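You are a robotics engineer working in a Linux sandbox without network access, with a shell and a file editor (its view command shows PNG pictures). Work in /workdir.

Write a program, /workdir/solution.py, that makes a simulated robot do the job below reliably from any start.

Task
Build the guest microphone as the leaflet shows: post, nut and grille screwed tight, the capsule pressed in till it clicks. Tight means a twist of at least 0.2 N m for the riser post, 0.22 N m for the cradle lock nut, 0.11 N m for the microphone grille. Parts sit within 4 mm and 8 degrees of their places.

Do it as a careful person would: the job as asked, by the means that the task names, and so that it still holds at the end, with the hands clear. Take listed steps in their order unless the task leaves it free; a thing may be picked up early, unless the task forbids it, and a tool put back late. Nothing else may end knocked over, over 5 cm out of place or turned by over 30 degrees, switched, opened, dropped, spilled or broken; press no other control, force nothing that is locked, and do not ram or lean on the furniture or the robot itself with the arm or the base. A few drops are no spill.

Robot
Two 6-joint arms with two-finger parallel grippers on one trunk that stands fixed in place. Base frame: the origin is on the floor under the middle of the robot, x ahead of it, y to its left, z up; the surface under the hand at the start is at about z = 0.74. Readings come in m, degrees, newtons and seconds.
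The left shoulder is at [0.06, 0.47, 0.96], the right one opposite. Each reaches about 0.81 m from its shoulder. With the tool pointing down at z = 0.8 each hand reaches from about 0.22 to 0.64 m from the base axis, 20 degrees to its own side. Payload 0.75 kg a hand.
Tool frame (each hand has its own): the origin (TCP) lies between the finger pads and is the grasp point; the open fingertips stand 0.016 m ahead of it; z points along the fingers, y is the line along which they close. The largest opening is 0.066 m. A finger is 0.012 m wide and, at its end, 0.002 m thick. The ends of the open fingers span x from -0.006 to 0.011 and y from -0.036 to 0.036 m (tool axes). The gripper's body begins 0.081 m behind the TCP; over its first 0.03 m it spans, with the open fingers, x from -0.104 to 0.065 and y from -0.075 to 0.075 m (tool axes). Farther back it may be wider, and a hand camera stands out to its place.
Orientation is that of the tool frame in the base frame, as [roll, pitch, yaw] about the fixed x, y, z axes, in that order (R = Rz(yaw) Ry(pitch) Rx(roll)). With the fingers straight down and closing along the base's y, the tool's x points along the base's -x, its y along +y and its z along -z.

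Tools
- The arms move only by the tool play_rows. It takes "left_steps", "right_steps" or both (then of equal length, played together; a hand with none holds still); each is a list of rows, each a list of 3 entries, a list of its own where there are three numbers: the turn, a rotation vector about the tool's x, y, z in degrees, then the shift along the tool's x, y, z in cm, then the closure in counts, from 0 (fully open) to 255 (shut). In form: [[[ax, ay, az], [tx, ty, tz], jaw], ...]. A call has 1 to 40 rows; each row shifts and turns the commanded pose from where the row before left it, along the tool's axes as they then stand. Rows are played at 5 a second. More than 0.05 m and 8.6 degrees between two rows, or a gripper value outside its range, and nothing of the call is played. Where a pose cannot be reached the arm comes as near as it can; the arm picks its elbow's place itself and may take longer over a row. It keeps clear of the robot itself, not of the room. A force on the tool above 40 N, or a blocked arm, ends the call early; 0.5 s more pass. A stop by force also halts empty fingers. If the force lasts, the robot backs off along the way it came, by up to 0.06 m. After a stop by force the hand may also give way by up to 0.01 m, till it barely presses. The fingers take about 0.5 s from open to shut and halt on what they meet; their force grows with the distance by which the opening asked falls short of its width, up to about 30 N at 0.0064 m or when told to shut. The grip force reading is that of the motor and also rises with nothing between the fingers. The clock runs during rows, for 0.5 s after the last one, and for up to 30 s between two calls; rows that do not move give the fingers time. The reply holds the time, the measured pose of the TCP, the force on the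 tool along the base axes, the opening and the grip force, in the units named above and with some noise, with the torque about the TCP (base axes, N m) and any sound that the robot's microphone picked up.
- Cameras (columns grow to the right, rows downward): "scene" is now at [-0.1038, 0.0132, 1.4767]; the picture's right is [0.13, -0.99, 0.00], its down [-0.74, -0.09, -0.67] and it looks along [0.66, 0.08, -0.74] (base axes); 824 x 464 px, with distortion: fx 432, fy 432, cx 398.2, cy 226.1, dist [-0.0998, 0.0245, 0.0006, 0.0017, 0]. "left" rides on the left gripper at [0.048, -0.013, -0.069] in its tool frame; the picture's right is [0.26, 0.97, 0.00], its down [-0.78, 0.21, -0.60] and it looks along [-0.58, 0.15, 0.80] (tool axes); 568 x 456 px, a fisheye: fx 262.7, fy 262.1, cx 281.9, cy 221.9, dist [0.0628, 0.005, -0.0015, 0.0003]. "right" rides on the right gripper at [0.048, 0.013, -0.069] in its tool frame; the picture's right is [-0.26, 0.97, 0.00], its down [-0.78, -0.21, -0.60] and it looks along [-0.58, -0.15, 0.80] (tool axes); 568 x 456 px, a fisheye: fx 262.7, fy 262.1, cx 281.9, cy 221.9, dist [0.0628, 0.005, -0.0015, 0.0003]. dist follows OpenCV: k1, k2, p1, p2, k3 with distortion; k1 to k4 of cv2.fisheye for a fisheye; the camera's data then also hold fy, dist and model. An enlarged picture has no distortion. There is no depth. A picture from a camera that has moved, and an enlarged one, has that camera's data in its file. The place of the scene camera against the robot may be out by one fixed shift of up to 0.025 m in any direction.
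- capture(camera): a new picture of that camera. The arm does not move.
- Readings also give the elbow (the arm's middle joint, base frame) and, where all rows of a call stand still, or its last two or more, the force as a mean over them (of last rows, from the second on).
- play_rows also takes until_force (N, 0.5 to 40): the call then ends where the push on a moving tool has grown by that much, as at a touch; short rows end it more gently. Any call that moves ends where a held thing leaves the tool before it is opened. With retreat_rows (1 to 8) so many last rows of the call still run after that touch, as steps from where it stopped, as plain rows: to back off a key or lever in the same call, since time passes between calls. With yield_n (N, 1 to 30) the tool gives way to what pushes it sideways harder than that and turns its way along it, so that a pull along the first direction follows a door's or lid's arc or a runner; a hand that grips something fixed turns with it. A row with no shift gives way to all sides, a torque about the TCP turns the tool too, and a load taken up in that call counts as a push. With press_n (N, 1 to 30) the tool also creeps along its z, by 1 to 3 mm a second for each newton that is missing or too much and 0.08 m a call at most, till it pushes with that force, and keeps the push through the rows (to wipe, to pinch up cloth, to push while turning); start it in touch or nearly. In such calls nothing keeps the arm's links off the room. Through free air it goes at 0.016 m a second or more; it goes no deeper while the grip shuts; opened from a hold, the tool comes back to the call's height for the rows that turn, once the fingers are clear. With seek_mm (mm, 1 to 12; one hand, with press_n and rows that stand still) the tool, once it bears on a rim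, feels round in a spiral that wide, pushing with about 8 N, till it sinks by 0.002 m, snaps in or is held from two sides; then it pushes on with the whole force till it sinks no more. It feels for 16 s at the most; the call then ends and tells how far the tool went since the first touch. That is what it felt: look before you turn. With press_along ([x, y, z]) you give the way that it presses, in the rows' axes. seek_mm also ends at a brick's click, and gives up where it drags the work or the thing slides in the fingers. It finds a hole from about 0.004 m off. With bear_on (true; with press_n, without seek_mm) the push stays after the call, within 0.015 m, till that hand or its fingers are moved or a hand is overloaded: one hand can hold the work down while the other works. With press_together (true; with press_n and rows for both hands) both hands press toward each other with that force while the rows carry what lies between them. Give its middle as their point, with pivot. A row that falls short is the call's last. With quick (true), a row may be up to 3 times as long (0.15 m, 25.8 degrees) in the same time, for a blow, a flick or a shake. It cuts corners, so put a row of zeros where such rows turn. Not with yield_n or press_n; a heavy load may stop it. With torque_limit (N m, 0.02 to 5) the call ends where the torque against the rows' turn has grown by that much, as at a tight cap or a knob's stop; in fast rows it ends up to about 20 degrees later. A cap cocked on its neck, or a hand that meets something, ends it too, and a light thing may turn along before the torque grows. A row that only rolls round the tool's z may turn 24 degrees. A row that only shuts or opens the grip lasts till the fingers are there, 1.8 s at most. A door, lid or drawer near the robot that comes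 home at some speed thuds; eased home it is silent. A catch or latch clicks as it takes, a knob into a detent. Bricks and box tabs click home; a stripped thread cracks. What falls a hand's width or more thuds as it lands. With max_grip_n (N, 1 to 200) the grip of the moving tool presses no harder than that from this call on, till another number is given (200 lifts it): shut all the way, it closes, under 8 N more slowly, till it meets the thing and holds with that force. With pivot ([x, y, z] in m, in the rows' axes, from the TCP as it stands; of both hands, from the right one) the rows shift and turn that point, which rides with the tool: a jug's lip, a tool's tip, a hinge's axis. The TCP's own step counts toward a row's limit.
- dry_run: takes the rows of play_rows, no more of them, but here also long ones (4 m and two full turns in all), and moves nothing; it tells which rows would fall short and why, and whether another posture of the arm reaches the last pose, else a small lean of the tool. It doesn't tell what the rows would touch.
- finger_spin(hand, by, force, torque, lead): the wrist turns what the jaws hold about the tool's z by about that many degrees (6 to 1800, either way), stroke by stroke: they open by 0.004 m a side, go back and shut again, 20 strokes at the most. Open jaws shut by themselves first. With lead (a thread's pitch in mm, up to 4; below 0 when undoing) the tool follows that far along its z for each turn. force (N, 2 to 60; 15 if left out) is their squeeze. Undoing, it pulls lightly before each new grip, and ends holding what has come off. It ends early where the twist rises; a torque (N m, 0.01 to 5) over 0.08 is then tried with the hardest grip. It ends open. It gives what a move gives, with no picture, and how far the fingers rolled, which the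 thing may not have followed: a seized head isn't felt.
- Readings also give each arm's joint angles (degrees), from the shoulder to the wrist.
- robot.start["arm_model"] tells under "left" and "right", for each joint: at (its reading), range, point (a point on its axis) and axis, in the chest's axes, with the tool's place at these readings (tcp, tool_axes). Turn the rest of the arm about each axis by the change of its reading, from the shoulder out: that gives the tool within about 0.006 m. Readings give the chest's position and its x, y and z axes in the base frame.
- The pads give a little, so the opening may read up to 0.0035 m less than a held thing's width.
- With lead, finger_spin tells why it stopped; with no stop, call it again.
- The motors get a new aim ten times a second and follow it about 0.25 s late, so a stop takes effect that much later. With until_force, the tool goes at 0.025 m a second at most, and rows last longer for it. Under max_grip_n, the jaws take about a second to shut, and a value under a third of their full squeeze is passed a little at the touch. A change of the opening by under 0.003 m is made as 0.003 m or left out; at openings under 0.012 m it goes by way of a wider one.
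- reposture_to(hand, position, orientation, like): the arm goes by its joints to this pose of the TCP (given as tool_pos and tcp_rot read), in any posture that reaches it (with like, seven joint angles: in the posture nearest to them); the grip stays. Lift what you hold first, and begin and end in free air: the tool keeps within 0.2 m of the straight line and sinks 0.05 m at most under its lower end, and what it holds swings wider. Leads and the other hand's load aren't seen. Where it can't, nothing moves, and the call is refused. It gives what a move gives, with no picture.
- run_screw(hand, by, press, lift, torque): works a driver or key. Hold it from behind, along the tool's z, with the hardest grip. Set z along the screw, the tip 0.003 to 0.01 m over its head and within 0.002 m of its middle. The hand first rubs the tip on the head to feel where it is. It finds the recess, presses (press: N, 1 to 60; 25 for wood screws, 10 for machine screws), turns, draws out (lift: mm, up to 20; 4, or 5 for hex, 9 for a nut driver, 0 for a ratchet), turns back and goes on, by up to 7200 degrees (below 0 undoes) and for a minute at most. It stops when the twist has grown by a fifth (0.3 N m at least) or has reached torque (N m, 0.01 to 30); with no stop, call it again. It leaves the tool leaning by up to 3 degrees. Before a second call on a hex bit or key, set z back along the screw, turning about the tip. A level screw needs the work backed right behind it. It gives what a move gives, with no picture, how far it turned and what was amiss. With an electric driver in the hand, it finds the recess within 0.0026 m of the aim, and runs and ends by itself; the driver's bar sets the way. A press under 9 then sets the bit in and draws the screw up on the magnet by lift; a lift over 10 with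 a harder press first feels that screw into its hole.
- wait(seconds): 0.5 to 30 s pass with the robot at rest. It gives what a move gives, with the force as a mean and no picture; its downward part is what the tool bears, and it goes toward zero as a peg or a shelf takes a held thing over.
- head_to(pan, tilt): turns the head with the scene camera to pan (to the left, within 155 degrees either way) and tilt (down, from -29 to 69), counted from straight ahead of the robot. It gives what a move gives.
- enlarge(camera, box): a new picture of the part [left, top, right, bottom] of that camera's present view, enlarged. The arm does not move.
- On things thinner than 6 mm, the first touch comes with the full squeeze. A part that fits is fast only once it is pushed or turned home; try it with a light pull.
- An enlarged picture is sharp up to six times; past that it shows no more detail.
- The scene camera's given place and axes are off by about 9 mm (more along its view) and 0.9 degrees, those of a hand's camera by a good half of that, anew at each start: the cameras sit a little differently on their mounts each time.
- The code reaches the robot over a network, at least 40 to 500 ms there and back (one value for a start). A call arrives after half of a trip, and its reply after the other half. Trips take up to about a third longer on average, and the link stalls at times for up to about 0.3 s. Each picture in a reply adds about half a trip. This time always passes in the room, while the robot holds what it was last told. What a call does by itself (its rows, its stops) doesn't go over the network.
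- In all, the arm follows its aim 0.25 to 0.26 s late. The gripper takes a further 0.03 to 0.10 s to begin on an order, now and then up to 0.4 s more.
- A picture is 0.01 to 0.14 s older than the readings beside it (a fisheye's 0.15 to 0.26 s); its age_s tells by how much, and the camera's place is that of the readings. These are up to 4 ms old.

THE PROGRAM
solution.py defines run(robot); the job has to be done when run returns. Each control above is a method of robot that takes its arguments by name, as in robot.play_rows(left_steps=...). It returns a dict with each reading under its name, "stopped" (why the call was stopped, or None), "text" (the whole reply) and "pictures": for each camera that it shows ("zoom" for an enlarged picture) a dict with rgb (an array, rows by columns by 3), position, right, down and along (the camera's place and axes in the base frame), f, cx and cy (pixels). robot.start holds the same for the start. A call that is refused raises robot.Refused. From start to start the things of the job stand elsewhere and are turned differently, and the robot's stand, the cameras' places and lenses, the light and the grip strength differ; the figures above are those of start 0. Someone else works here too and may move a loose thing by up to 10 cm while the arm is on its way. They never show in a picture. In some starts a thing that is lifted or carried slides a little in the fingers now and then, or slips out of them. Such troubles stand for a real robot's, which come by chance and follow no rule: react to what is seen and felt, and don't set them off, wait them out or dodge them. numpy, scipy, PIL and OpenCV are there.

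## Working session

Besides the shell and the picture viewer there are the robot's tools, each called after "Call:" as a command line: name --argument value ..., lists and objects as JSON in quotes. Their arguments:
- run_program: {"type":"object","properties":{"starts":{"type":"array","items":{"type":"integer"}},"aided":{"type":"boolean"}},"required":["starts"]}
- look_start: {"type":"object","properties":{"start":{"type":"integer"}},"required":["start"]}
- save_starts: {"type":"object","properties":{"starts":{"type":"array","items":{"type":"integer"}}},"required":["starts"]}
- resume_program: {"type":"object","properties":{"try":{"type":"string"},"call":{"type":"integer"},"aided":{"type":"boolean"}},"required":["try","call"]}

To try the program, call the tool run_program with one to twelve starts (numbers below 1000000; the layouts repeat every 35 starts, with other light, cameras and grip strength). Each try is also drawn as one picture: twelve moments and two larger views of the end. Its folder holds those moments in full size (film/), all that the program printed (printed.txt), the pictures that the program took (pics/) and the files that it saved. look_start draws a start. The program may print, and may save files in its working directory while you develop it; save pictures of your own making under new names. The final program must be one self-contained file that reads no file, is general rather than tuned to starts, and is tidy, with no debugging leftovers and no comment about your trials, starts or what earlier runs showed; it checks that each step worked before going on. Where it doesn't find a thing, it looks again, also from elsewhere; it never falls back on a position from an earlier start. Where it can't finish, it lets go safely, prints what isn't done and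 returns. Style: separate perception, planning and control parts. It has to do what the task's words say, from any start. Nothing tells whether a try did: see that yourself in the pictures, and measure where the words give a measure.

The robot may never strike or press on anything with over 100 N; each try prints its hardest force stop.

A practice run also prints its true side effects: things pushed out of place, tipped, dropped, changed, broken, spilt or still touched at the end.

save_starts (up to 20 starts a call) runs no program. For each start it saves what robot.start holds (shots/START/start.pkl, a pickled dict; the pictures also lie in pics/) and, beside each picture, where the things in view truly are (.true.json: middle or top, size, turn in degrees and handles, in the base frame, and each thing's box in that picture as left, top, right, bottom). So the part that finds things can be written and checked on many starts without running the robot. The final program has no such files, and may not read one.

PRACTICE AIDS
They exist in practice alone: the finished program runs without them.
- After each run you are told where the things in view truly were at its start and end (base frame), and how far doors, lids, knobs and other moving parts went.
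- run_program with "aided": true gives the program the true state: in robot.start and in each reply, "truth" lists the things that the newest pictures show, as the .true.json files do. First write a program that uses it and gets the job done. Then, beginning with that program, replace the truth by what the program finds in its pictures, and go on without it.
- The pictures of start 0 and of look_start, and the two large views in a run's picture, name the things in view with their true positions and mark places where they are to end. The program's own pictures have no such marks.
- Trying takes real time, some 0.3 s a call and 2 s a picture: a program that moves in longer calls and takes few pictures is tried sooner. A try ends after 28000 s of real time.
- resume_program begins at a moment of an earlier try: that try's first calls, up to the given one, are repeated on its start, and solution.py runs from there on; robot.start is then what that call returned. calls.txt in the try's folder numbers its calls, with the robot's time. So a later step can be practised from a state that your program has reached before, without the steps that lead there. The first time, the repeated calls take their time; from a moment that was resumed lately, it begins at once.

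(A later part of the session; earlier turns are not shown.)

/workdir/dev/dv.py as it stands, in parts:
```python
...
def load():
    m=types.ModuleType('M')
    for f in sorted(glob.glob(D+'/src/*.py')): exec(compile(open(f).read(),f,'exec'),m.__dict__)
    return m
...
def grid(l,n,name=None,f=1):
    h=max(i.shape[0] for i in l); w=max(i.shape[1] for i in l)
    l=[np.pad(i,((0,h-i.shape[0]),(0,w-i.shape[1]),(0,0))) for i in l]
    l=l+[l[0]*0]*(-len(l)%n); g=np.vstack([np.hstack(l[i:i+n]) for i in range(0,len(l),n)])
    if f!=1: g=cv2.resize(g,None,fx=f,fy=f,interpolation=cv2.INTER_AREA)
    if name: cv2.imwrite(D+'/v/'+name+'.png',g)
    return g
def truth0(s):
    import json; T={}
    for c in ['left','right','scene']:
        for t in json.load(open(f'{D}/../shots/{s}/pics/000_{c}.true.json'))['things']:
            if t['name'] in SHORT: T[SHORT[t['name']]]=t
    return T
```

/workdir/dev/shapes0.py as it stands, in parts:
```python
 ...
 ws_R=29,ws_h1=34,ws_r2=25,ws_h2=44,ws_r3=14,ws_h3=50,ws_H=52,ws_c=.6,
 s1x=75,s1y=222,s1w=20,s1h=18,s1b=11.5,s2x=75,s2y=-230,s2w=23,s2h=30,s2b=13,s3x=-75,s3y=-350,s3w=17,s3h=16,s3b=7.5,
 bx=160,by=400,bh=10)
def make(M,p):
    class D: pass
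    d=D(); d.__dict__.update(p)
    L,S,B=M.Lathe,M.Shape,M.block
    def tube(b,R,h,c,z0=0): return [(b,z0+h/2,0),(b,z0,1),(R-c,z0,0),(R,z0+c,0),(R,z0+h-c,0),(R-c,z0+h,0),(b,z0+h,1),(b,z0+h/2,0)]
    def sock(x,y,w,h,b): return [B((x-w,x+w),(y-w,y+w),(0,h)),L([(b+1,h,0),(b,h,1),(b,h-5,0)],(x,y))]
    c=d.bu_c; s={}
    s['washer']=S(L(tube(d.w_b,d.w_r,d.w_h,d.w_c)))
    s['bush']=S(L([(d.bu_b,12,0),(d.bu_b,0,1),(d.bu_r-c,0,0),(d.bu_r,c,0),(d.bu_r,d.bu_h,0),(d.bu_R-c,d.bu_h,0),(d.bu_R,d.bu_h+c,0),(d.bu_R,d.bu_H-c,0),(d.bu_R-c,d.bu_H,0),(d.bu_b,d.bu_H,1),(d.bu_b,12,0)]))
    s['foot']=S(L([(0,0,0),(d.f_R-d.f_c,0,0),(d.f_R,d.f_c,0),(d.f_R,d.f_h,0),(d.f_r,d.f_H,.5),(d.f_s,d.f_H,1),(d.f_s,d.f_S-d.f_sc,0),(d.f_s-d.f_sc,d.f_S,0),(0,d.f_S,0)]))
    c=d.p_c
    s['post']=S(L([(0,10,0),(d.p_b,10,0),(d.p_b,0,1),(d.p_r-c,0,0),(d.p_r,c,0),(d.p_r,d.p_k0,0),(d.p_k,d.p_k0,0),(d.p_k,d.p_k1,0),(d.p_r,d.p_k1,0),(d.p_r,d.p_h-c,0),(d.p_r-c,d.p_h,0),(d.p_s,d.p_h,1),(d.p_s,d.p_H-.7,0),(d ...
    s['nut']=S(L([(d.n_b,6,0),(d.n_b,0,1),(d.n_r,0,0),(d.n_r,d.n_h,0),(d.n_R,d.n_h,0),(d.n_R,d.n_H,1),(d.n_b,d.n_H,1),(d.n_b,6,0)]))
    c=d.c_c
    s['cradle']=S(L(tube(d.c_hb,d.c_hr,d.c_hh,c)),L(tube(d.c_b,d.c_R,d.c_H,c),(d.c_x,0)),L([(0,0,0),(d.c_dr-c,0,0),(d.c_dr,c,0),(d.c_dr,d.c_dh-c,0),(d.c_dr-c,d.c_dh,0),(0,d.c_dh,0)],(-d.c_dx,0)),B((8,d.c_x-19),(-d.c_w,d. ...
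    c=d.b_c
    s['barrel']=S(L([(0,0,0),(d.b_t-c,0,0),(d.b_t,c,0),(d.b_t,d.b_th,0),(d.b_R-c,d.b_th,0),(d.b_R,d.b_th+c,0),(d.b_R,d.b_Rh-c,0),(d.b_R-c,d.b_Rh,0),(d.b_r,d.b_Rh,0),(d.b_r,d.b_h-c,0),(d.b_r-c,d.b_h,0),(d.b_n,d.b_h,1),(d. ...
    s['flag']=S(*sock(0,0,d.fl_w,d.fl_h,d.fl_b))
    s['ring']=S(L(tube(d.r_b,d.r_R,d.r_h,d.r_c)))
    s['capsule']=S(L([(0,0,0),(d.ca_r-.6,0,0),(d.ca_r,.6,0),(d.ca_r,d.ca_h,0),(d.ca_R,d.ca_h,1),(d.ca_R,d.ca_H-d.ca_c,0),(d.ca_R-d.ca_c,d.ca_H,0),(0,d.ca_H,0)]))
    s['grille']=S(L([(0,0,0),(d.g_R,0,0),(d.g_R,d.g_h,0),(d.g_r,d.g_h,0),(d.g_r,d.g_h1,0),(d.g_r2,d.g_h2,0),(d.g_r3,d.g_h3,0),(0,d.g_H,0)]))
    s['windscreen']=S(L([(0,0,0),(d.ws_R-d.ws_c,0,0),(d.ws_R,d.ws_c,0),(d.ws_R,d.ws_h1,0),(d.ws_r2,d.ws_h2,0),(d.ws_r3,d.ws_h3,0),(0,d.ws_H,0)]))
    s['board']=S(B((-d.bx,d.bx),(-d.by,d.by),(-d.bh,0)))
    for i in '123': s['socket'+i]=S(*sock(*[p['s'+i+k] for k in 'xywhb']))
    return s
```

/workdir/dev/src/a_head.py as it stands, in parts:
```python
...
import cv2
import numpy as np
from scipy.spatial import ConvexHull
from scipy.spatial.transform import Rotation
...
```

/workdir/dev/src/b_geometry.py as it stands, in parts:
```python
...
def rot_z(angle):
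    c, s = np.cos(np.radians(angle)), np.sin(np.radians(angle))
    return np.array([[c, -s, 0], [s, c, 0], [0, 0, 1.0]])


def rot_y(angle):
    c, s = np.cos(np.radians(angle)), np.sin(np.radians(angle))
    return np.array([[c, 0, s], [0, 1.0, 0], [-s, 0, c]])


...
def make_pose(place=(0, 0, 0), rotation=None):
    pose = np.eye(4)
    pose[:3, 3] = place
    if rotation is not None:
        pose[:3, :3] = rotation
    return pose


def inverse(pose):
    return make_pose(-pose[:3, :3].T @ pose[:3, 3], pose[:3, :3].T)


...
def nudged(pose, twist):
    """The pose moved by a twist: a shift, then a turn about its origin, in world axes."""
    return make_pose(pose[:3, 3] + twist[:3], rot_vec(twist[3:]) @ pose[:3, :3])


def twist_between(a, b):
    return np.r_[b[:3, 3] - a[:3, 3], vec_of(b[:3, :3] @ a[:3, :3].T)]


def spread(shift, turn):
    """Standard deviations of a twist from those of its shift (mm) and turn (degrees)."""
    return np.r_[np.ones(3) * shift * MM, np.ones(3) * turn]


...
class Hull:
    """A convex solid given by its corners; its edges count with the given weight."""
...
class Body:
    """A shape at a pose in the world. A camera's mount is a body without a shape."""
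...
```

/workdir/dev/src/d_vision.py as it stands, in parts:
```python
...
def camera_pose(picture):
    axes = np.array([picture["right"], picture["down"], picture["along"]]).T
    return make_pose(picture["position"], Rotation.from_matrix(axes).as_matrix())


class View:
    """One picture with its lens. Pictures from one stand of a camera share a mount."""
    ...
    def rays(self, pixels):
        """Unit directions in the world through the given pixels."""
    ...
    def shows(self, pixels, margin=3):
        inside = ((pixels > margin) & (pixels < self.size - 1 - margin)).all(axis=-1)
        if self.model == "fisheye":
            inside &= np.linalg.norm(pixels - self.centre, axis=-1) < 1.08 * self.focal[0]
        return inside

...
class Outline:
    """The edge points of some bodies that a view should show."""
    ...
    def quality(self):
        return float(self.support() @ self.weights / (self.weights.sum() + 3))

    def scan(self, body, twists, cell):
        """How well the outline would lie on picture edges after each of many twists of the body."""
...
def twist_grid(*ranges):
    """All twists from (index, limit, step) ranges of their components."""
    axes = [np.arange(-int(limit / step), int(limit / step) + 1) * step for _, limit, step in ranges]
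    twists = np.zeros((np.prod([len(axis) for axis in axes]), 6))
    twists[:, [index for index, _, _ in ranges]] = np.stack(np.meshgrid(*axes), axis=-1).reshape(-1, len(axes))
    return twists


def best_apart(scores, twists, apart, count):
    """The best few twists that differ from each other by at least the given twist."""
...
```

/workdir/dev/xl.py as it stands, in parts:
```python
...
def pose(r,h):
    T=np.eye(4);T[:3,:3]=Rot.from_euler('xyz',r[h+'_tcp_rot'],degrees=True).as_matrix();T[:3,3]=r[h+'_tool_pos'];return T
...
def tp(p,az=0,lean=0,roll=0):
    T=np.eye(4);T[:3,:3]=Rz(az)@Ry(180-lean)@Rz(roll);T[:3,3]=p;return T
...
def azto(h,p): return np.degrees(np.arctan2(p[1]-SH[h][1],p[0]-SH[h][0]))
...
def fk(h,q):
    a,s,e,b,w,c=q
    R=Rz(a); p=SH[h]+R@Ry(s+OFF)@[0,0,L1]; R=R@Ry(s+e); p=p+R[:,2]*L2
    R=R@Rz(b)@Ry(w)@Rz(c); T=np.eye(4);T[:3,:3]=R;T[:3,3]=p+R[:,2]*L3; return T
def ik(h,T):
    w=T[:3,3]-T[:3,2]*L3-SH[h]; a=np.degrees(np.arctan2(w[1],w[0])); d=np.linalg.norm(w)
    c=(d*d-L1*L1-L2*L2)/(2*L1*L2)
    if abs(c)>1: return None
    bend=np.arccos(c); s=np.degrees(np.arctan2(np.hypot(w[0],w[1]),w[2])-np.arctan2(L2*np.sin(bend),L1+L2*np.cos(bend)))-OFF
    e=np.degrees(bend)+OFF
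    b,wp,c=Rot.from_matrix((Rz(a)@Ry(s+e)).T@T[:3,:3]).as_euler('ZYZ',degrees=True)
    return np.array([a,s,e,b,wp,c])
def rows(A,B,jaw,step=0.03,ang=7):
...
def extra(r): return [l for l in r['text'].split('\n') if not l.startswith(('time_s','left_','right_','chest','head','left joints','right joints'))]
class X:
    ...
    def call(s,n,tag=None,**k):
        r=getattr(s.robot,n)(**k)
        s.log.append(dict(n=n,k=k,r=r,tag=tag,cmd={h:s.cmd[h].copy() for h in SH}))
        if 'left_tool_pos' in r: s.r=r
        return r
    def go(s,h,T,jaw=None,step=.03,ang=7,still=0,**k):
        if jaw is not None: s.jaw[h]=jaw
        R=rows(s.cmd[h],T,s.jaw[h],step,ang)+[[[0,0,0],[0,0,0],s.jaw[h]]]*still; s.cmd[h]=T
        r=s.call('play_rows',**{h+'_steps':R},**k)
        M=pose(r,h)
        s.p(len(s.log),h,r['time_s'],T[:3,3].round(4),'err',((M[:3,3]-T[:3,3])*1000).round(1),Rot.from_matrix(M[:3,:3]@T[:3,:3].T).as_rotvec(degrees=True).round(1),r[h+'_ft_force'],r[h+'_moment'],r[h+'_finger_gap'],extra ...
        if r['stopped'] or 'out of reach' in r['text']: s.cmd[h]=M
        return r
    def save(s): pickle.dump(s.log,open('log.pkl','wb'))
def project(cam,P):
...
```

View /workdir/dev/v/a.png

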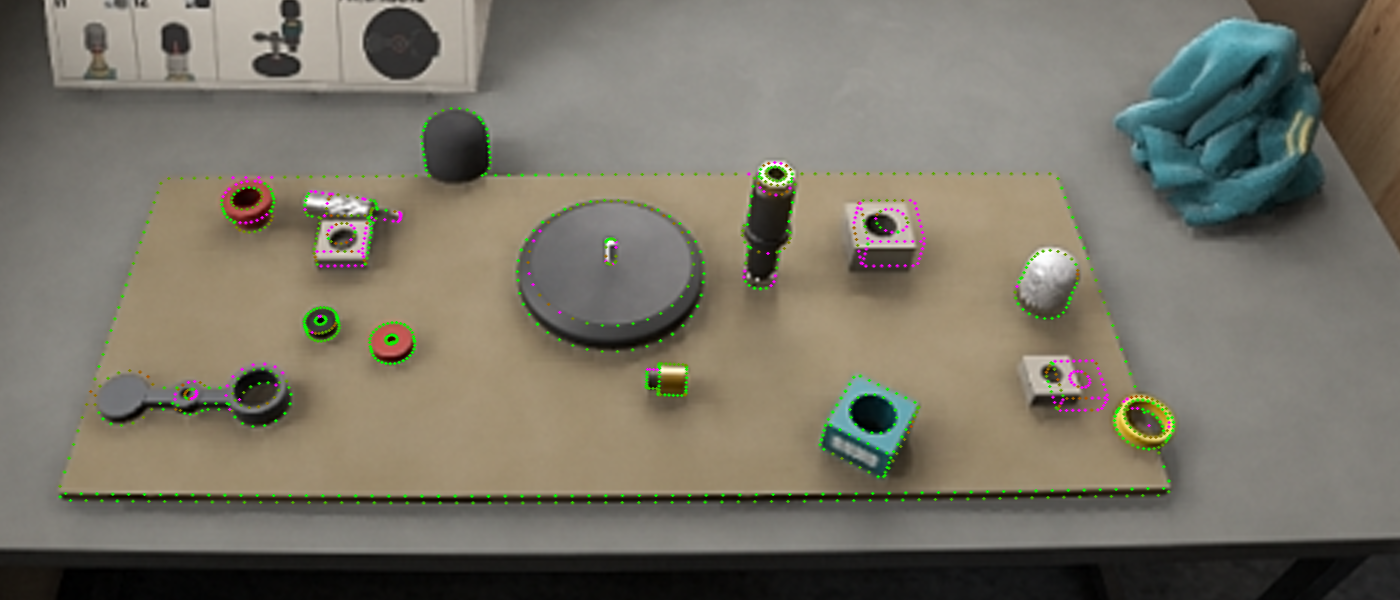

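```bash
cd /workdir; cat >> dev/xl.py <<'EOF'
def gj(x,h,T,jaw=None,**k):
    if jaw is not None: x.jaw[h]=jaw
    q0=ik(h,x.cmd[h]); q1=ik(h,T)
    if q0 is None or q1 is None or q1[2]<22 or q1[4]<12 or q1[4]>104: x.p('skip',q0,q1); return None
    for n in range(2,41):
        Ts=[fk(h,q0+(q1-q0)*i/n) for i in range(n+1)]
        R=[rows(a,b,x.jaw[h],.035,8) for a,b in zip(Ts,Ts[1:])]
        if all(len(r)==1 for r in R): break
    x.cmd[h]=T
    r=x.call('play_rows',**{h+'_steps':[r[0] for r in R]},**k)
    M=pose(r,h)
    x.p(len(x.log),h,r['time_s'],T[:3,3].round(4),q1.round(0),'err',((M[:3,3]-T[:3,3])*1000).round(1),(ik(h,M)-q1).round(2) if ik(h,M) is not None else None,r[h+'_ft_force'],extra(r))
    if r['stopped'] or 'out of reach' in r['text']: x.cmd[h]=M
    return r
EOF
cat > solution.py <<'EOF'
import sys; sys.path.insert(0,'/workdir/dev')
from xl import *
import json,glob
def run(robot):
    x=X(robot); rng=np.random.default_rng(1)
    gj(x,'left',tp([0.2,0.62,1.05])); gj(x,'right',tp([0.2,-0.62,1.05]))
    x.call('head_to',pan=0,tilt=50)
    r=x.call('capture',camera='scene',tag='scene'); cam=r['pictures']['scene']
    for s in range(20):
        if pickle.load(open(f'/workdir/shots/{s}/start.pkl','rb'))['left_tool_pos']==robot.start['left_tool_pos']: break
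    F=np.array([t for t in json.load(open(f'/workdir/shots/{s}/pics/000_scene.true.json'))['things'] if 'foot' in t['name']][0]['centre'])
    def zoom(p,w=60,tag='z',cam=cam):
        u=project(cam,p)[0]; x.call('enlarge',camera='scene',box=[int(u[0]-w),int(u[1]-w*.56),int(u[0]+w),int(u[1]+w*.56)],tag=tag)
    for d in ([0,0,0],[.035,.22,0],[.035,-.22,0],[-.11,-.33,0]): zoom(F+d)
    for d in ([-.04,.27,0],[-.04,0,0],[-.04,-.27,0]): zoom(F+d,130)
    for h,sg in (('left',1),('right',-1)):
        gj(x,h,tp([0.36,sg*0.3,0.98],azto(h,[.36,sg*.3]),10))
        for j in (0,128,200,0):
            x.go(h,x.cmd[h],jaw=j,still=3); x.call('capture',camera=h,tag='jaw'); x.call('enlarge',camera=h,box=[130,110,440,360],tag='jawz')
        for i in range(14):
            if i<8:
                p=np.array([F[0]+rng.uniform(-.04,.02),F[1]+sg*rng.uniform(0,.05),rng.uniform(.90,1.0)]); T=tp(p,azto(h,p)+rng.uniform(-35,35),rng.uniform(30,60))
            else:
                p=np.array([rng.uniform(.33,.6),sg*rng.uniform(.15,.4),rng.uniform(.90,.95)]); T=tp(p,azto(h,p)+rng.uniform(-40,40),rng.uniform(-10,25),rng.uniform(-100,100))
            if gj(x,h,T,still=0) if False else gj(x,h,T):
                x.go(h,T,still=1); x.call('capture',camera=h,tag='pose')
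        gj(x,h,tp([0.36,sg*0.3,0.98],azto(h,[.36,sg*.3]),10))
        if h=='right':
            for roll in (-42,48):
                if gj(x,h,tp([0.28,0.0,1.06],80,80,roll)): zoom([0.28,-0.05,1.06],100,'finger')
            gj(x,h,tp([0.36,sg*0.3,0.98],azto(h,[.36,sg*.3]),10))
        gj(x,h,tp([0.2,sg*0.62,1.05]))
    h='left'; a=azto(h,F); u=np.array([np.cos(np.radians(a)),np.sin(np.radians(a)),0])
    gj(x,h,tp(F+[0,0,.15],a,40)); x.go(h,tp(F+[0,0,.025],a,40),step=.01); x.call('capture',camera=h,tag='pose')
    x.go(h,x.cmd[h],jaw=255,still=3); x.call('capture',camera=h,tag='pose')
    v=np.cross([0,0,1],u)
    for k in range(1,7): x.go(h,tp(F+[0,0,.025]+v*.005*k,a,40),step=.002)
    x.call('capture',camera=h,tag='pose'); zoom(F)
    x.go(h,tp(F+[0,0,.025],a,40),step=.004); x.go(h,x.cmd[h],jaw=0,still=3); x.go(h,tp(F+[0,0,.12],a,40))
    x.save()
EOF
```

```text
(no output)
```

Call:
run_program --starts '[1,2,18]'

```text
start 1: the program ran to its end; ended at 181 s after 146 calls; force stops 0; side effects: none; picture: runs/006_start1/film.png
truly, at the start (base frame, m): red damping washer middle [0.437, 0.155, 0.754], turned -72.0 degrees; grey shock cradle middle [0.385, 0.301, 0.759], turned -90.0 degrees; red cradle bush middle [0.575, 0.292, 0.762], turned -12.0 degrees; microphone barrel middle [0.505, -0.136, 0.809], turned -90.0 degrees; teal station flag middle [0.351, -0.199, 0.766], turned 57.0 degrees; yellow marker ring middle [0.358, -0.409, 0.755], turned -116.0 degrees; foam windscreen middle [0.644, 0.12, 0.772], turned -108.0 degrees; riser post middle [0.573, 0.202, 0.761], turned -12.0 degrees; cradle lock nut middle [0.453, 0.212, 0.756], turned -151.0 degrees; microphone capsule middle [0.396, -0.055, 0.762], turned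 -3.0 degrees; microphone grille middle [0.481, -0.363, 0.774], turned -2.0 degrees; beige parts board middle [0.465, -0.015, 0.76], turned -90.0 degrees; cast microphone foot middle [0.505, -0.015, 0.772], turned -90.0 degrees
truly, at the end (base frame, m): red damping washer middle [0.437, 0.155, 0.754], turned -72.0 degrees; grey shock cradle middle [0.385, 0.301, 0.759], turned -90.0 degrees; red cradle bush middle [0.575, 0.292, 0.762], turned -12.0 degrees; microphone barrel middle [0.505, -0.136, 0.809], turned -90.0 degrees; teal station flag middle [0.351, -0.199, 0.766], turned 57.0 degrees; yellow marker ring middle [0.358, -0.409, 0.755], turned -116.0 degrees; foam windscreen middle [0.644, 0.12, 0.772], turned -108.0 degrees; riser post middle [0.574, 0.201, 0.761], turned -12.0 degrees; cradle lock nut middle [0.453, 0.212, 0.756], turned -151.0 degrees; microphone capsule middle [0.396, -0.055, 0.762], turned -3.0 degrees; microphone grille middle [0.481, -0.363, 0.774], turned -2.0 degrees; cast microphone foot middle [0.505, -0.015, 0.772], turned -90.0 degrees; beige parts board middle [0.465, -0.015, 0.76], turned -90.0 degrees

start 2: the program ran to its end; ended at 190 s after 146 calls; force stops 0; side effects: none; picture: runs/006_start2/film.png
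truly, at the start (base frame, m): red damping washer middle [0.386, 0.233, 0.754], turned 65.0 degrees; grey shock cradle middle [0.405, 0.351, 0.759], turned -70.0 degrees; red cradle bush middle [0.509, 0.328, 0.762], turned 77.0 degrees; microphone barrel middle [0.474, -0.32, 0.809], turned -165.0 degrees; teal station flag middle [0.398, -0.353, 0.766], turned -2.0 degrees; yellow marker ring middle [0.298, -0.179, 0.755], turned 128.0 degrees; foam windscreen middle [0.551, 0.188, 0.776], turned -144.0 degrees; riser post middle [0.345, 0.172, 0.761], turned 168.0 degrees; cradle lock nut middle [0.419, 0.179, 0.756], turned 39.0 degrees; microphone capsule middle [0.399, -0.189, 0.761], turned 87.0 degrees; microphone grille middle [0.489, -0.093, 0.774], turned -148.0 degrees; beige parts board middle [0.415, 0.035, 0.76], turned -90.0 degrees; cast microphone foot middle [0.455, 0.035, 0.772], turned -90.0 degrees
truly, at the end (base frame, m): red damping washer middle [0.386, 0.233, 0.754], turned 65.0 degrees; grey shock cradle middle [0.405, 0.351, 0.759], turned -70.0 degrees; red cradle bush middle [0.509, 0.328, 0.762], turned 77.0 degrees; microphone barrel middle [0.474, -0.32, 0.809], turned -165.0 degrees; teal station flag middle [0.398, -0.353, 0.766], turned -2.0 degrees; yellow marker ring middle [0.298, -0.179, 0.755], turned 128.0 degrees; foam windscreen middle [0.551, 0.188, 0.776], turned -144.0 degrees; riser post middle [0.345, 0.173, 0.761], turned 78.0 degrees; cradle lock nut middle [0.419, 0.179, 0.756], turned 39.0 degrees; microphone capsule middle [0.398, -0.189, 0.762], turned 177.0 degrees; microphone grille middle [0.489, -0.093, 0.774], turned -148.0 degrees; cast microphone foot middle [0.455, 0.035, 0.772], turned -90.0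 degrees; beige parts board middle [0.415, 0.035, 0.76], turned -90.0 degrees

start 18: the program ran to its end; ended at 202 s after 146 calls; force stops 0; side effects: none; picture: runs/006_start18/film.png
truly, at the start (base frame, m): red damping washer middle [0.484, 0.212, 0.754], turned 131.0 degrees; grey shock cradle middle [0.374, 0.387, 0.759], turned -61.0 degrees; red cradle bush middle [0.375, 0.259, 0.762], turned 60.0 degrees; microphone barrel middle [0.446, -0.239, 0.809], turned 102.0 degrees; teal station flag middle [0.307, -0.097, 0.766], turned -108.0 degrees; yellow marker ring middle [0.467, -0.15, 0.755], turned 140.0 degrees; foam windscreen middle [0.505, 0.39, 0.776], turned 49.0 degrees; riser post middle [0.438, 0.271, 0.761], turned 103.0 degrees; cradle lock nut middle [0.562, 0.294, 0.756], turned 129.0 degrees; microphone capsule middle [0.46, -0.089, 0.761], turned -56.0 degrees; microphone grille middle [0.389, -0.363, 0.774], turned 34.0 degrees; cast microphone foot middle [0.505, 0.035, 0.772], turned -90.0 degrees; beige parts board middle [0.465, 0.035, 0.76], turned -90.0 degrees; microphone leaflet middle [0.787, 0.368, 0.873], turned -101.0 degrees
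truly, at the end (base frame, m): red damping washer middle [0.484, 0.212, 0.754], turned 131.0 degrees; grey shock cradle middle [0.374, 0.387, 0.759], turned -61.0 degrees; red cradle bush middle [0.375, 0.259, 0.762], turned 60.0 degrees; microphone barrel middle [0.446, -0.239, 0.809], turned 102.0 degrees; teal station flag middle [0.307, -0.097, 0.766], turned -108.0 degrees; yellow marker ring middle [0.467, -0.15, 0.755], turned 140.0 degrees; foam windscreen middle [0.505, 0.39, 0.776], turned 49.0 degrees; riser post middle [0.437, 0.271, 0.761], turned -166.0 degrees; cradle lock nut middle [0.562, 0.294, 0.756], turned 129.0 degrees; microphone capsule middle [0.459, -0.09, 0.762], turned -146.0 degrees; microphone grille middle [0.389, -0.363, 0.774], turned 34.0 degrees; cast microphone foot middle [0.505, 0.035, 0.772], turned -90.0 degrees; beige parts board middle [0.465, 0.035, 0.76], turned -90.0 degrees; microphone leaflet middle [0.787, 0.368, 0.873], turned -101.0 degrees
```

```bash
cd /workdir; tail -n 16 runs/006_start1/dbg.txt | cut -c1-200; sed -n 8,20p runs/006_start1/dbg.txt | grep -v "0\.0[0-9]* \[\]" | cut -c1-220; grep -c skip runs/006*/dbg.txt
```

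```text
125 right 139.9 [0.28 0.   1.06] [ 56.   4. 119. 130.  31. 179.] err [-0.4 -2.3  5.5] [-0.29 -0.68  0.25 -0.21  0.61 -3.82] [0.0, 0.6, 0.7] ['right hand out of reach, approached as far as the arm can:
127 right 147.5 [0.28 0.   1.06] [ 56.   4. 119. 130.  31. -91.] err [-0.7 -0.8 -2.8] [ 0.09  0.02  0.39  0.47 -0.07  0.48] [-1.7, -0.5, 1.1] []
129 right 151.6 [ 0.36 -0.3   0.98] [ 30.  -7. 114.   0.  63.  -0.] err [-5.   0.9 -8.7] [-0.02  0.75  0.75  1.09  0.09 -0.28] [-0.2, -0.7, -2.5] []
130 right 155.0 [ 0.2  -0.62  1.05] [-47. -29. 120.   0.  90. -47.] err [ 1.8  0.9 -3.1] [0.43 0.8  0.04 0.11 0.15 0.33] [2.2, -1.5, 1.2] []
131 left 162.5 [ 0.505 -0.015  0.922] [-47.  40.  64.   0.  35.  -0.] err [ -1.4   4.2 -12.8] [-0.01  0.63  0.69  0.97  0.27  0.02] [-2.1, 2.8, 0.5] []
132 left 165.7 [ 0.505 -0.015  0.797] err [ 1.8  3.8 -3.4] [1.1 0.1 0.1] [-1.1, 0.8, 3.6] [0.04, 0.14, -0.11] 0.066 []
134 left 167.6 [ 0.505 -0.015  0.797] err [ 5.   5.4 -3.7] [0.5 0.3 0.6] [-0.4, 1.0, 6.3] [0.02, 0.23, -0.07] 0.0072 []
136 left 168.9 [ 0.5087 -0.0116  0.797 ] err [ 1.4  1.9 -3.8] [0.4 0.3 0.5] [-3.5, 2.0, 7.8] [-0.03, 0.32, 0.05] 0.0072 []
137 left 170.1 [ 0.5124 -0.0082  0.797 ] err [-2.3 -1.5 -3.9] [0.2 0.3 0.4] [-5.0, 2.4, 7.6] [-0.09, 0.22, 0.04] 0.0072 []
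138 left 171.3 [ 0.5161 -0.0049  0.797 ] err [-6.  -4.9 -3.8] [0.2 0.4 0. ] [-3.7, 1.4, 6.8] [-0.06, 0.23, 0.04] 0.0072 []
139 left 172.5 [ 0.5197 -0.0015  0.797 ] err [-9.6 -8.4 -3.8] [ 0.1  0.4 -0.3] [-5.5, 2.3, 6.3] [-0.13, 0.16, 0.08] 0.0072 []
140 left 173.7 [0.5234 0.0019 0.797 ] err [-13.2 -11.9  -3.8] [ 0.1  0.5 -0.8] [-6.2, 1.8, 6.4] [-0.13, 0.12, 0.07] 0.0072 []
141 left 174.9 [0.5271 0.0053 0.797 ] err [-16.9 -15.3  -3.8] [ 0.   0.6 -1.2] [-8.7, 2.4, 6.5] [-0.22, 0.09, 0.07] 0.0072 []
144 left 177.4 [ 0.505 -0.015  0.797] err [ 5.2  5.3 -3.9] [0.5 0.  0.7] [0.6, 0.5, 5.2] [-0.02, 0.28, -0.02] 0.0072 []
145 left 179.4 [ 0.505 -0.015  0.797] err [17.6 16.4 -2.1] [ 0.7 -0.4  2.2] [1.2, 2.6, 6.9] [-0.06, 0.12, -0.01] 0.0653 []
146 left 180.8 [ 0.505 -0.015  0.892] err [ -2.1   7.8 -32.6] [2.8 1.6 0.1] [0.9, -1.0, -2.3] [-0.03, -0.1, -0.03] 0.0658 []
25 left 21.9 [0.4957 0.0325 0.9144] [-52.  37.  71.  34.  45. -58.] err [-2.6  3.9 -8.8] [-0.15  0.4   0.69  0.52  0.57 -0.06] [-2.0, 1.9, 0.5] []
28 left 24.6 [0.4904 0.0264 0.9409] [-47.  35.  66.   3.  48.  -5.] err [ -1.3   3.6 -28.2] [-0.09  2.4   0.3   0.95  0.3  -0.36] [1.0, -1.9, -1.6] []
31 left 26.9 [0.5102 0.0119 0.933 ] [-50.  39.  65.  23.  43. -37.] err [ -1.4   5.3 -11.5] [0.1  0.39 1.01 0.44 0.25 0.01] [-3.1, 3.1, -0.2] []
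34 left 29.9 [ 0.4922 -0.0083  0.9403] [-43.  39.  61. -21.  46.  36.] err [ -0.3   4.2 -10.5] [ 0.02  0.26  1.06  0.98 -0.42  0.11] [-3.9, 3.0, -0.5] []
37 left 33.8 [ 0.51   -0.001   0.9485] [-57.  39.  71.  65.  41. -85.] err [ 1.5  3.7 -6.8] [0.24 0.4  0.39 0.22 0.17 0.25] [0.9, -2.0, 2.1] []
40 left 38.5 [0.5085 0.0121 0.9277] [-37.  36.  82. -75.  28.  91.] err [  0.8   3.3 -25.3] [ 0.25  2.28 -0.22  1.19  0.02  0.14] [3.7, -2.3, -1.4] []
43 left 42.1 [ 0.496  -0.0092  0.9623] [-53.  35.  70.  34.  34. -46.] err [ -0.7   3.2 -29. ] [ 0.13  2.23  0.46 -0.22  0.2   0.39] [0.4, 0.7, -1.3] []
runs/006_start1/dbg.txt:0
runs/006_start18/dbg.txt:0
runs/006_start2/dbg.txt:0
```

```bash
cd /workdir/dev; python3 - <<'EOF'
from dv import *
L=pickle.load(open('../runs/006_start1/log.pkl','rb'))
f=[e['r']['pictures']['zoom']['rgb'][:,:,::-1] for e in L if e['tag']=='finger']
g=lambda im:(255*(im/255.)**.6).astype(np.uint8)
j=[e['r']['pictures']['left']['rgb'][:,:,::-1] for e in L if e['tag']=='jaw' and 'left' in e['r']['pictures']]
grid([g(i) for i in f],2,'a')
ims=[]
for im in j[:2]:
    im=cv2.resize(g(im)[120:],None,fx=1.6,fy=1.6,interpolation=cv2.INTER_CUBIC)
    for x in range(0,568,50): cv2.line(im,(int((x+.5)*1.6),0),(int((x+.5)*1.6),8),(0,0,255)); cv2.putText(im,str(x),(int(x*1.6),20),0,.4,(0,0,255))
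    for y in range(150,456,50): cv2.line(im,(0,int((y-119.5)*1.6)),(8,int((y-119.5)*1.6)),(0,0,255)); cv2.putText(im,str(y),(10,int((y-120)*1.6)),0,.4,(0,0,255))
    ims.append(im)
grid(ims,2,'b')
EOF
```

```text
(no output)
```

View /workdir/dev/v/a.png

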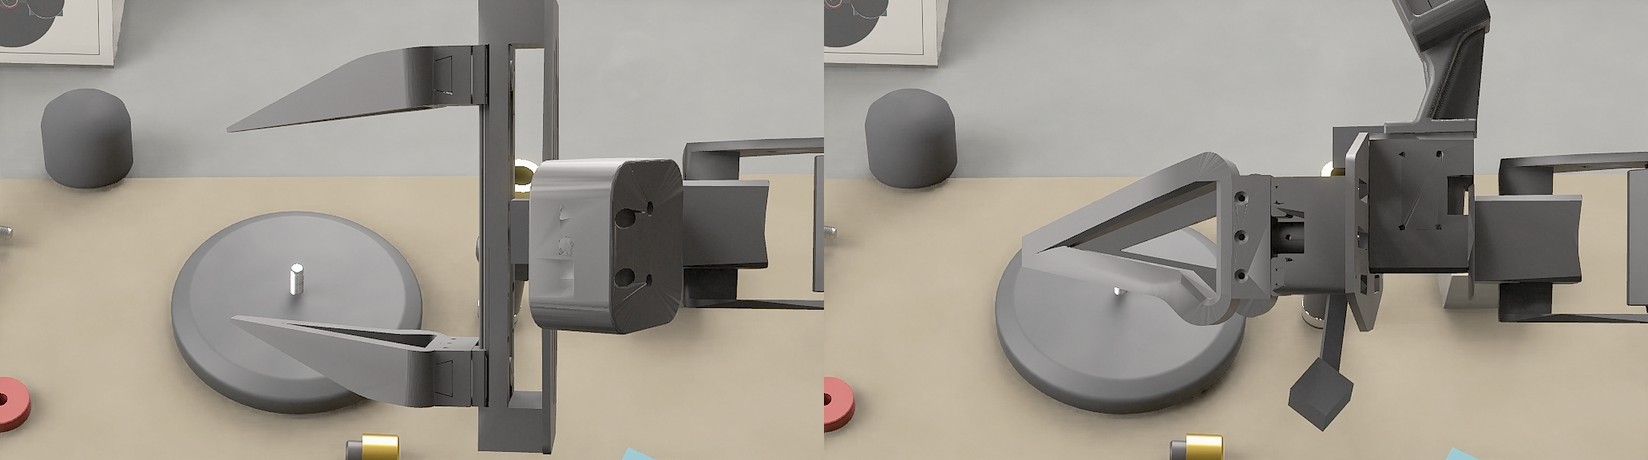

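View /workdir/dev/v/b.png

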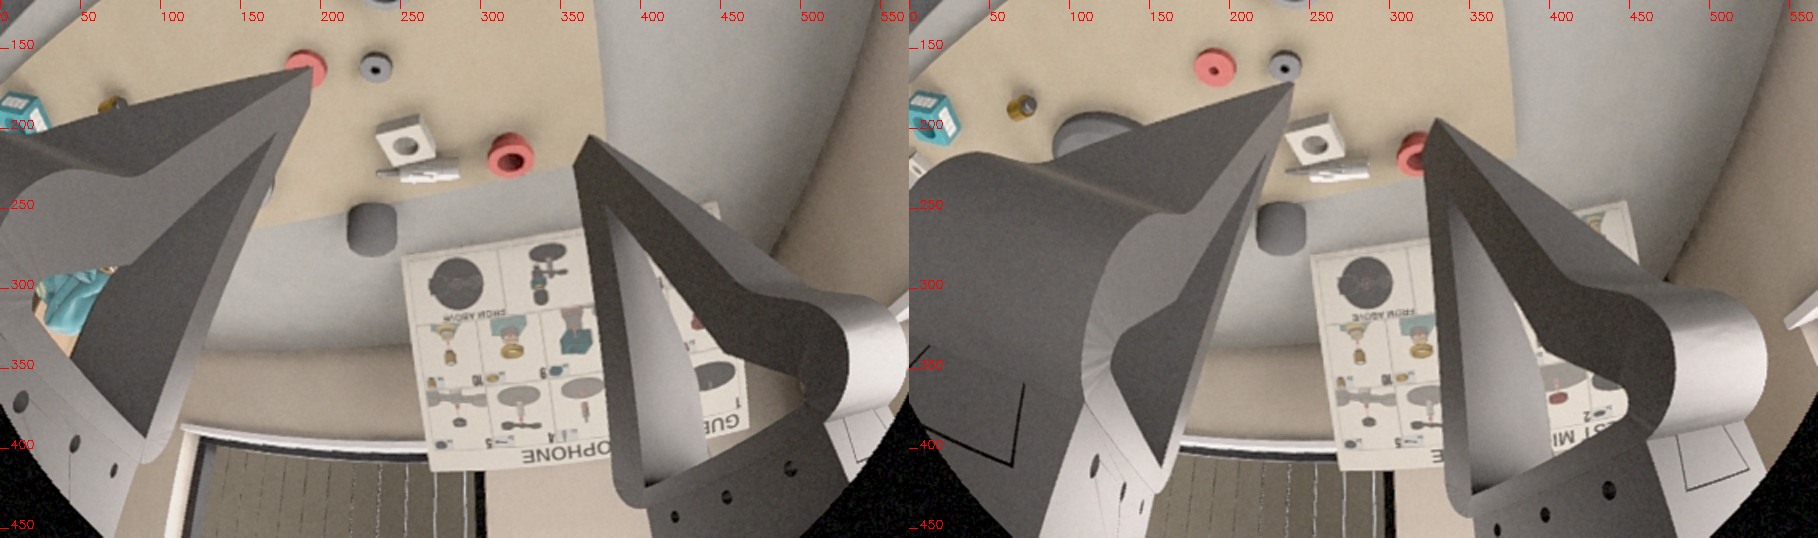

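```bash
cd /workdir/dev; python3 - <<'EOF'
from dv import *
import xl
L=pickle.load(open('../runs/006_start1/log.pkl','rb'))
i=[i for i,e in enumerate(L) if e['tag']=='jaw'][0]
pic=L[i]['r']['pictures']['left']; T=xl.pose(L[i-1]['r'],'left')
C=M.inverse(T)@M.camera_pose(pic); print(C.round(4),L[i-1]['r']['left_finger_gap'],L[i+2]['r']['left_finger_gap'])
v=M.View(pic,M.Body('c',None,C))
def tri(obs):
    A=[];b=[]
    for (x,y),s,g in obs:
        d=v.rays([x/1.6-.5,y/1.6+119.5])[0]; o=C[:3,3].copy(); o[1]=s*o[1]-g/2; d[1]*=s
        P=np.eye(3)-np.outer(d,d); A.append(P); b.append(P@o)
    A=np.vstack(A); b=np.hstack(b); p=np.linalg.lstsq(A,b,rcond=None)[0]; return (p*1000).round(1),(abs(A@p-b).max()*1000).round(1)
a,b=.066,.033
for n,o in dict(tipx=[((312,67),-1,a),((385,82),-1,b),((590,134),1,a),((527,118),1,b)],tipm=[((310,105),-1,a),((574,167),1,a),((513,152),1,b)],notch=[((135,178),-1,a),((276,213),-1,b),((750,292),1,a),((661,283),1,b)],end=[((160,455),-1,a),((258,482),-1,b),((613,485),1,a),((538,490),1,b)],outer=[((151,162),-1,b),((790,275),1,a),((756,280),1,b)],lobe=[((848,365),1,a),((766,360),1,b),((173,355),-1,b)],lobeout=[((858,360),1,b),((910,360),1,a)],hole=[((278,130),-1,a),((606,205),1,a),((540,203),1,b),((360,150),-1,b)]).items(): print(n,tri(o))
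for h in('left','right'):
  Cs=[]
  for s in range(20):
    st=pickle.load(open(f'../shots/{s}/start.pkl','rb')); Cs.append(M.inverse(xl.pose(st,h))@M.camera_pose(st['pictures'][h]))
  print(h,np.mean(Cs,0).round(4),np.std(Cs,0).max())
EOF
```

```text
[[ 2.562e-01 -7.761e-01 -5.763e-01  4.780e-02]
 [ 9.666e-01  2.063e-01  1.520e-01 -1.310e-02]
 [ 9.000e-04 -5.960e-01  8.030e-01 -6.970e-02]
 [ 0.000e+00  0.000e+00  0.000e+00  1.000e+00]] 0.066 0.0331
tipx (array([ 4.6,  0.6, 15.2]), np.float64(0.3))
tipm (array([-4.9,  0.1, 13.8]), np.float64(0.4))
notch (array([ 15.4,   6.7, -40. ]), np.float64(0.4))
end (array([-31.5,   8.2, -56.1]), np.float64(1.6))
outer (array([ 15.2,  24. , -36.4]), np.float64(1.9))
lobe (array([ 22.6,   7.3, -57.6]), np.float64(2.1))
lobeout (array([ 24. ,  23. , -57.8]), np.float64(0.4))
hole (array([-0.8,  1.8, -5.4]), np.float64(1.6))
left [[ 2.560e-01 -7.756e-01 -5.770e-01  4.790e-02]
 [ 9.667e-01  2.052e-01  1.530e-01 -1.290e-02]
 [-2.000e-04 -5.970e-01  8.023e-01 -6.980e-02]
 [ 0.000e+00  0.000e+00  0.000e+00  1.000e+00]] 0.0010229862930593377
right [[-2.561e-01 -7.754e-01 -5.772e-01  4.760e-02]
 [ 9.667e-01 -2.055e-01 -1.528e-01  1.270e-02]
 [-1.000e-04 -5.971e-01  8.022e-01 -6.910e-02]
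 [ 0.000e+00  0.000e+00  0.000e+00  1.000e+00]] 0.000970070956920006
```

```bash
cd /workdir/dev; python3 - <<'EOF'
s=open('shapes0.py').read()
s=s.replace("s1x=75,s1y=222","s1x=77,s1y=221").replace("s2y=-230","s2y=-220").replace("s3x=-75,s3y=-350","s3x=-70,s3y=-330")
s=s.replace(" bx=160,"," t_x=5,t_z=15.5,t_y=.2,t_o=1.8,t_mx=-5,t_mz=14.5,t_nx=15.4,t_ny=6.7,t_ox=15.2,t_oy=24,t_ex=-32,t_ey=8.5,\n bx=160,")
s=s.replace("    return s\n","""    for n,g in (('fingerp',1),('fingerm',-1)):
        pts=np.array([(d.t_x,d.t_y,d.t_z),(d.t_x,d.t_o,d.t_z),(d.t_mx,d.t_y,d.t_mz),(d.t_mx,d.t_o,d.t_mz),(d.t_nx,d.t_ny,-40),(d.t_ox,d.t_oy,-38),(d.t_ex,d.t_ey,-56),(-25,24,-38)])
        lobe=np.array([(x,y,z) for y in (8.5,25) for x,z in ((14,-39),(22,-46),(25.5,-57),(22,-68),(-33,-68),(-33,-56))])
        s[n]=S(M.Hull(pts*[1,g,1]),M.Hull(lobe*[1,g,1],0))
    return s
""").replace("def make","import numpy as np\ndef make")
open('shapes0.py','w').write(s)
EOF
cat > ba0.py <<'EOF'
from dv import *
import shapes0,xl,sys
S=shapes0.make(M,shapes0.P0)
def locate(v,bodies,blk):
    m=v.mount; p0=m.pose
    o=M.Outline(v,bodies,blk,9); tw=M.twist_grid((3,8,.8),(4,8,.8),(5,8,.8)); sc=o.scan(m,tw,4); res=[]
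    for i in M.best_apart(sc,tw,2,4):
        m.pose=M.nudged(p0,tw[i]); M.fit([v],bodies,blk,{m:M.spread(15,5)},.012,7); M.fit([v],bodies,blk,{m:M.spread(15,5)},.004,7)
        res.append((M.Outline(v,bodies,blk,7).quality(),m.pose))
    q,m.pose=max(res,key=lambda r:r[0]); return q
out={}
for run in sys.argv[1:]:
    s=int(run.split('start')[1]); L=pickle.load(open(f'../runs/{run}/log.pkl','rb')); T=truth0(s); B={}
    B['board']=M.Body('board',S['board'],M.make_pose(T['board']['centre'][:2]+[.75]))
    for i in '123': B['socket'+i]=M.Body('socket'+i,S['socket'+i],B['board'].pose)
    odd=[]
    for n,t in T.items():
        if n=='board': continue
        R=M.rot_z(t['yaw']); B[n]=M.Body(n,S[n],M.make_pose(np.array(t['centre'])-R@S[n].middle,R))
        if t['tilt']>0: odd.append(n)
    good=lambda:[b for n,b in B.items() if n not in odd]
    sm=None; views=[]; last=None
    for e in L:
        r=e['r']
        if 'left_tool_pos' in r: last=r
        for c,pic in r.get('pictures',{}).items():
            cam=e['k']['camera']
            if cam=='scene':
                if sm is None:
                    sm=M.Body('scene',None,M.camera_pose(pic)); v=M.View(pic,sm)
                    o=M.Outline(v,good(),[],8); tw=M.twist_grid((0,.04,.004),(1,.04,.004),(2,.04,.008)); sm.pose=M.nudged(sm.pose,tw[o.scan(sm,tw,3).argmax()])
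                    M.fit([v],good(),[],{sm:M.spread(30,3)},.01)
                elif e['tag']=='finger' or e is L[-4]: continue
                views.append(dict(pic=pic,m=sm,cam='scene',tag=e['tag'],r=last))
            else:
                if c!='zoom':
                    m=M.Body('m',None,M.camera_pose(pic)); read=m.pose; v=M.View(pic,m); Tt=xl.pose(last,cam); g=last[cam+'_finger_gap']
                    F=[M.Body(n,S[n],Tt@M.make_pose([0,k*g/2,0])) for n,k in (('fingerp',1),('fingerm',-1))]
                    class Rel(M.Body):
                        pose=property(lambda s:m.pose@s.rel,lambda s,p:setattr(s,'rel',M.inverse(m.pose)@p))
                    q=locate(v,good(),[Rel(f.name,f.shape,f.pose) for f in F])
                    tw=M.twist_between(Tt,m.pose@M.inverse(read)@Tt)
                views.append(dict(pic=pic,m=m,cam=cam,tag=e['tag'],r=last,q=q,read=read,gap=g,cmd=e['cmd'][cam]))
    sv=[M.View(v['pic'],sm) for v in views if v['cam']=='scene']
    for n in odd:
        b=B[n]; t=T[n]; res=[]
        for yaw in range(0,360,15):
            R=M.rot_z(yaw)@M.rot_y(t['tilt']); b.pose=M.make_pose(np.array(t['centre'])-R@b.shape.middle,R)
            vs=[v for v in sv if v.shows(v.project(b.middle),20)]
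            M.fit(vs,[b],good(),{b:M.spread(3,10)},.004); res.append((sum(M.Outline(v,[b],good(),5).quality() for v in vs)/len(vs),b.pose))
        q,b.pose=max(res,key=lambda r:r[0]); print(run,n,round(q,2))
    print(run,[round(v['q'],2) for v in views if 'q' in v and 'model' in v['pic']])
    pickle.dump(dict(views=[{**v,'m':id(v['m']),'pose':v['m'].pose} for v in views],poses={n:b.pose for n,b in B.items()},odd=odd),open(f'ba_{run}.pkl','wb'))
EOF
time (python3 ba0.py 005_start1 005_start4 006_start1 & python3 ba0.py 005_start19 006_start2 006_start18; wait)
```

```text
005_start1 windscreen 0.8
005_start1 post 0.56
005_start1 capsule 0.81
005_start1 [0.58, 0.63, 0.75, 0.49, 0.63, 0.72, 0.57, 0.65, 0.56, 0.6, 0.66, 0.66, 0.66, 0.67, 0.65, 0.64]
005_start4 ring 0.81
005_start4 post 0.59
005_start4 capsule 0.78
005_start4 grille 0.59
005_start4 [0.58, 0.59, 0.59, 0.54, 0.53, 0.55, 0.57, 0.56, 0.55, 0.68, 0.52, 0.67, 0.74, 0.73, 0.7, 0.65]
006_start1 windscreen 0.86
006_start1 post 0.56
006_start1 capsule 0.74
006_start1 [0.67, 0.67, 0.66, 0.67, 0.58, 0.64, 0.6, 0.64, 0.2, 0.59, 0.57, 0.65, 0.68, 0.57, 0.62, 0.61, 0.62, 0.59, 0.64, 0.61, 0.68, 0.65, 0.63, 0.6, 0.59, 0.63, 0.65, 0.64, 0.6, 0.62, 0.62, 0.56, 0.6, 0.47, 0.62, 0.58, 0.49, 0.45, 0.46]
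005_start19 post 0.7
005_start19 capsule 0.77
005_start19 grille 0.59
005_start19 [0.38, 0.48, 0.4, 0.55, 0.63, 0.57, 0.4, 0.45, 0.45, 0.64, 0.64, 0.6, 0.61, 0.63, 0.62, 0.62]
006_start2 post 0.56
006_start2 capsule 0.69
006_start2 [0.63, 0.65, 0.5, 0.64, 0.59, 0.61, 0.6, 0.58, 0.25, 0.66, 0.59, 0.55, 0.61, 0.63, 0.63, 0.66, 0.64, 0.68, 0.46, 0.42, 0.43, 0.46, 0.57, 0.52, 0.48, 0.51, 0.57, 0.55, 0.49, 0.5, 0.53, 0.51, 0.48, 0.3, 0.53, 0.49, 0.58, 0.41, 0.42]
006_start18 post 0.6
006_start18 capsule 0.73
006_start18 [0.69, 0.65, 0.66, 0.67, 0.67, 0.64, 0.71, 0.66, 0.85, 0.67, 0.7, 0.67, 0.61, 0.7, 0.65, 0.65, 0.64, 0.64, 0.53, 0.47, 0.54, 0.53, 0.67, 0.63, 0.67, 0.66, 0.68, 0.66, 0.64, 0.64, 0.56, 0.57, 0.52, 0.56, 0.53, 0.54, 0.51, 0.51, 0.51]
real	0m47.998s
user	1m23.052s
sys	0m5.535s
```

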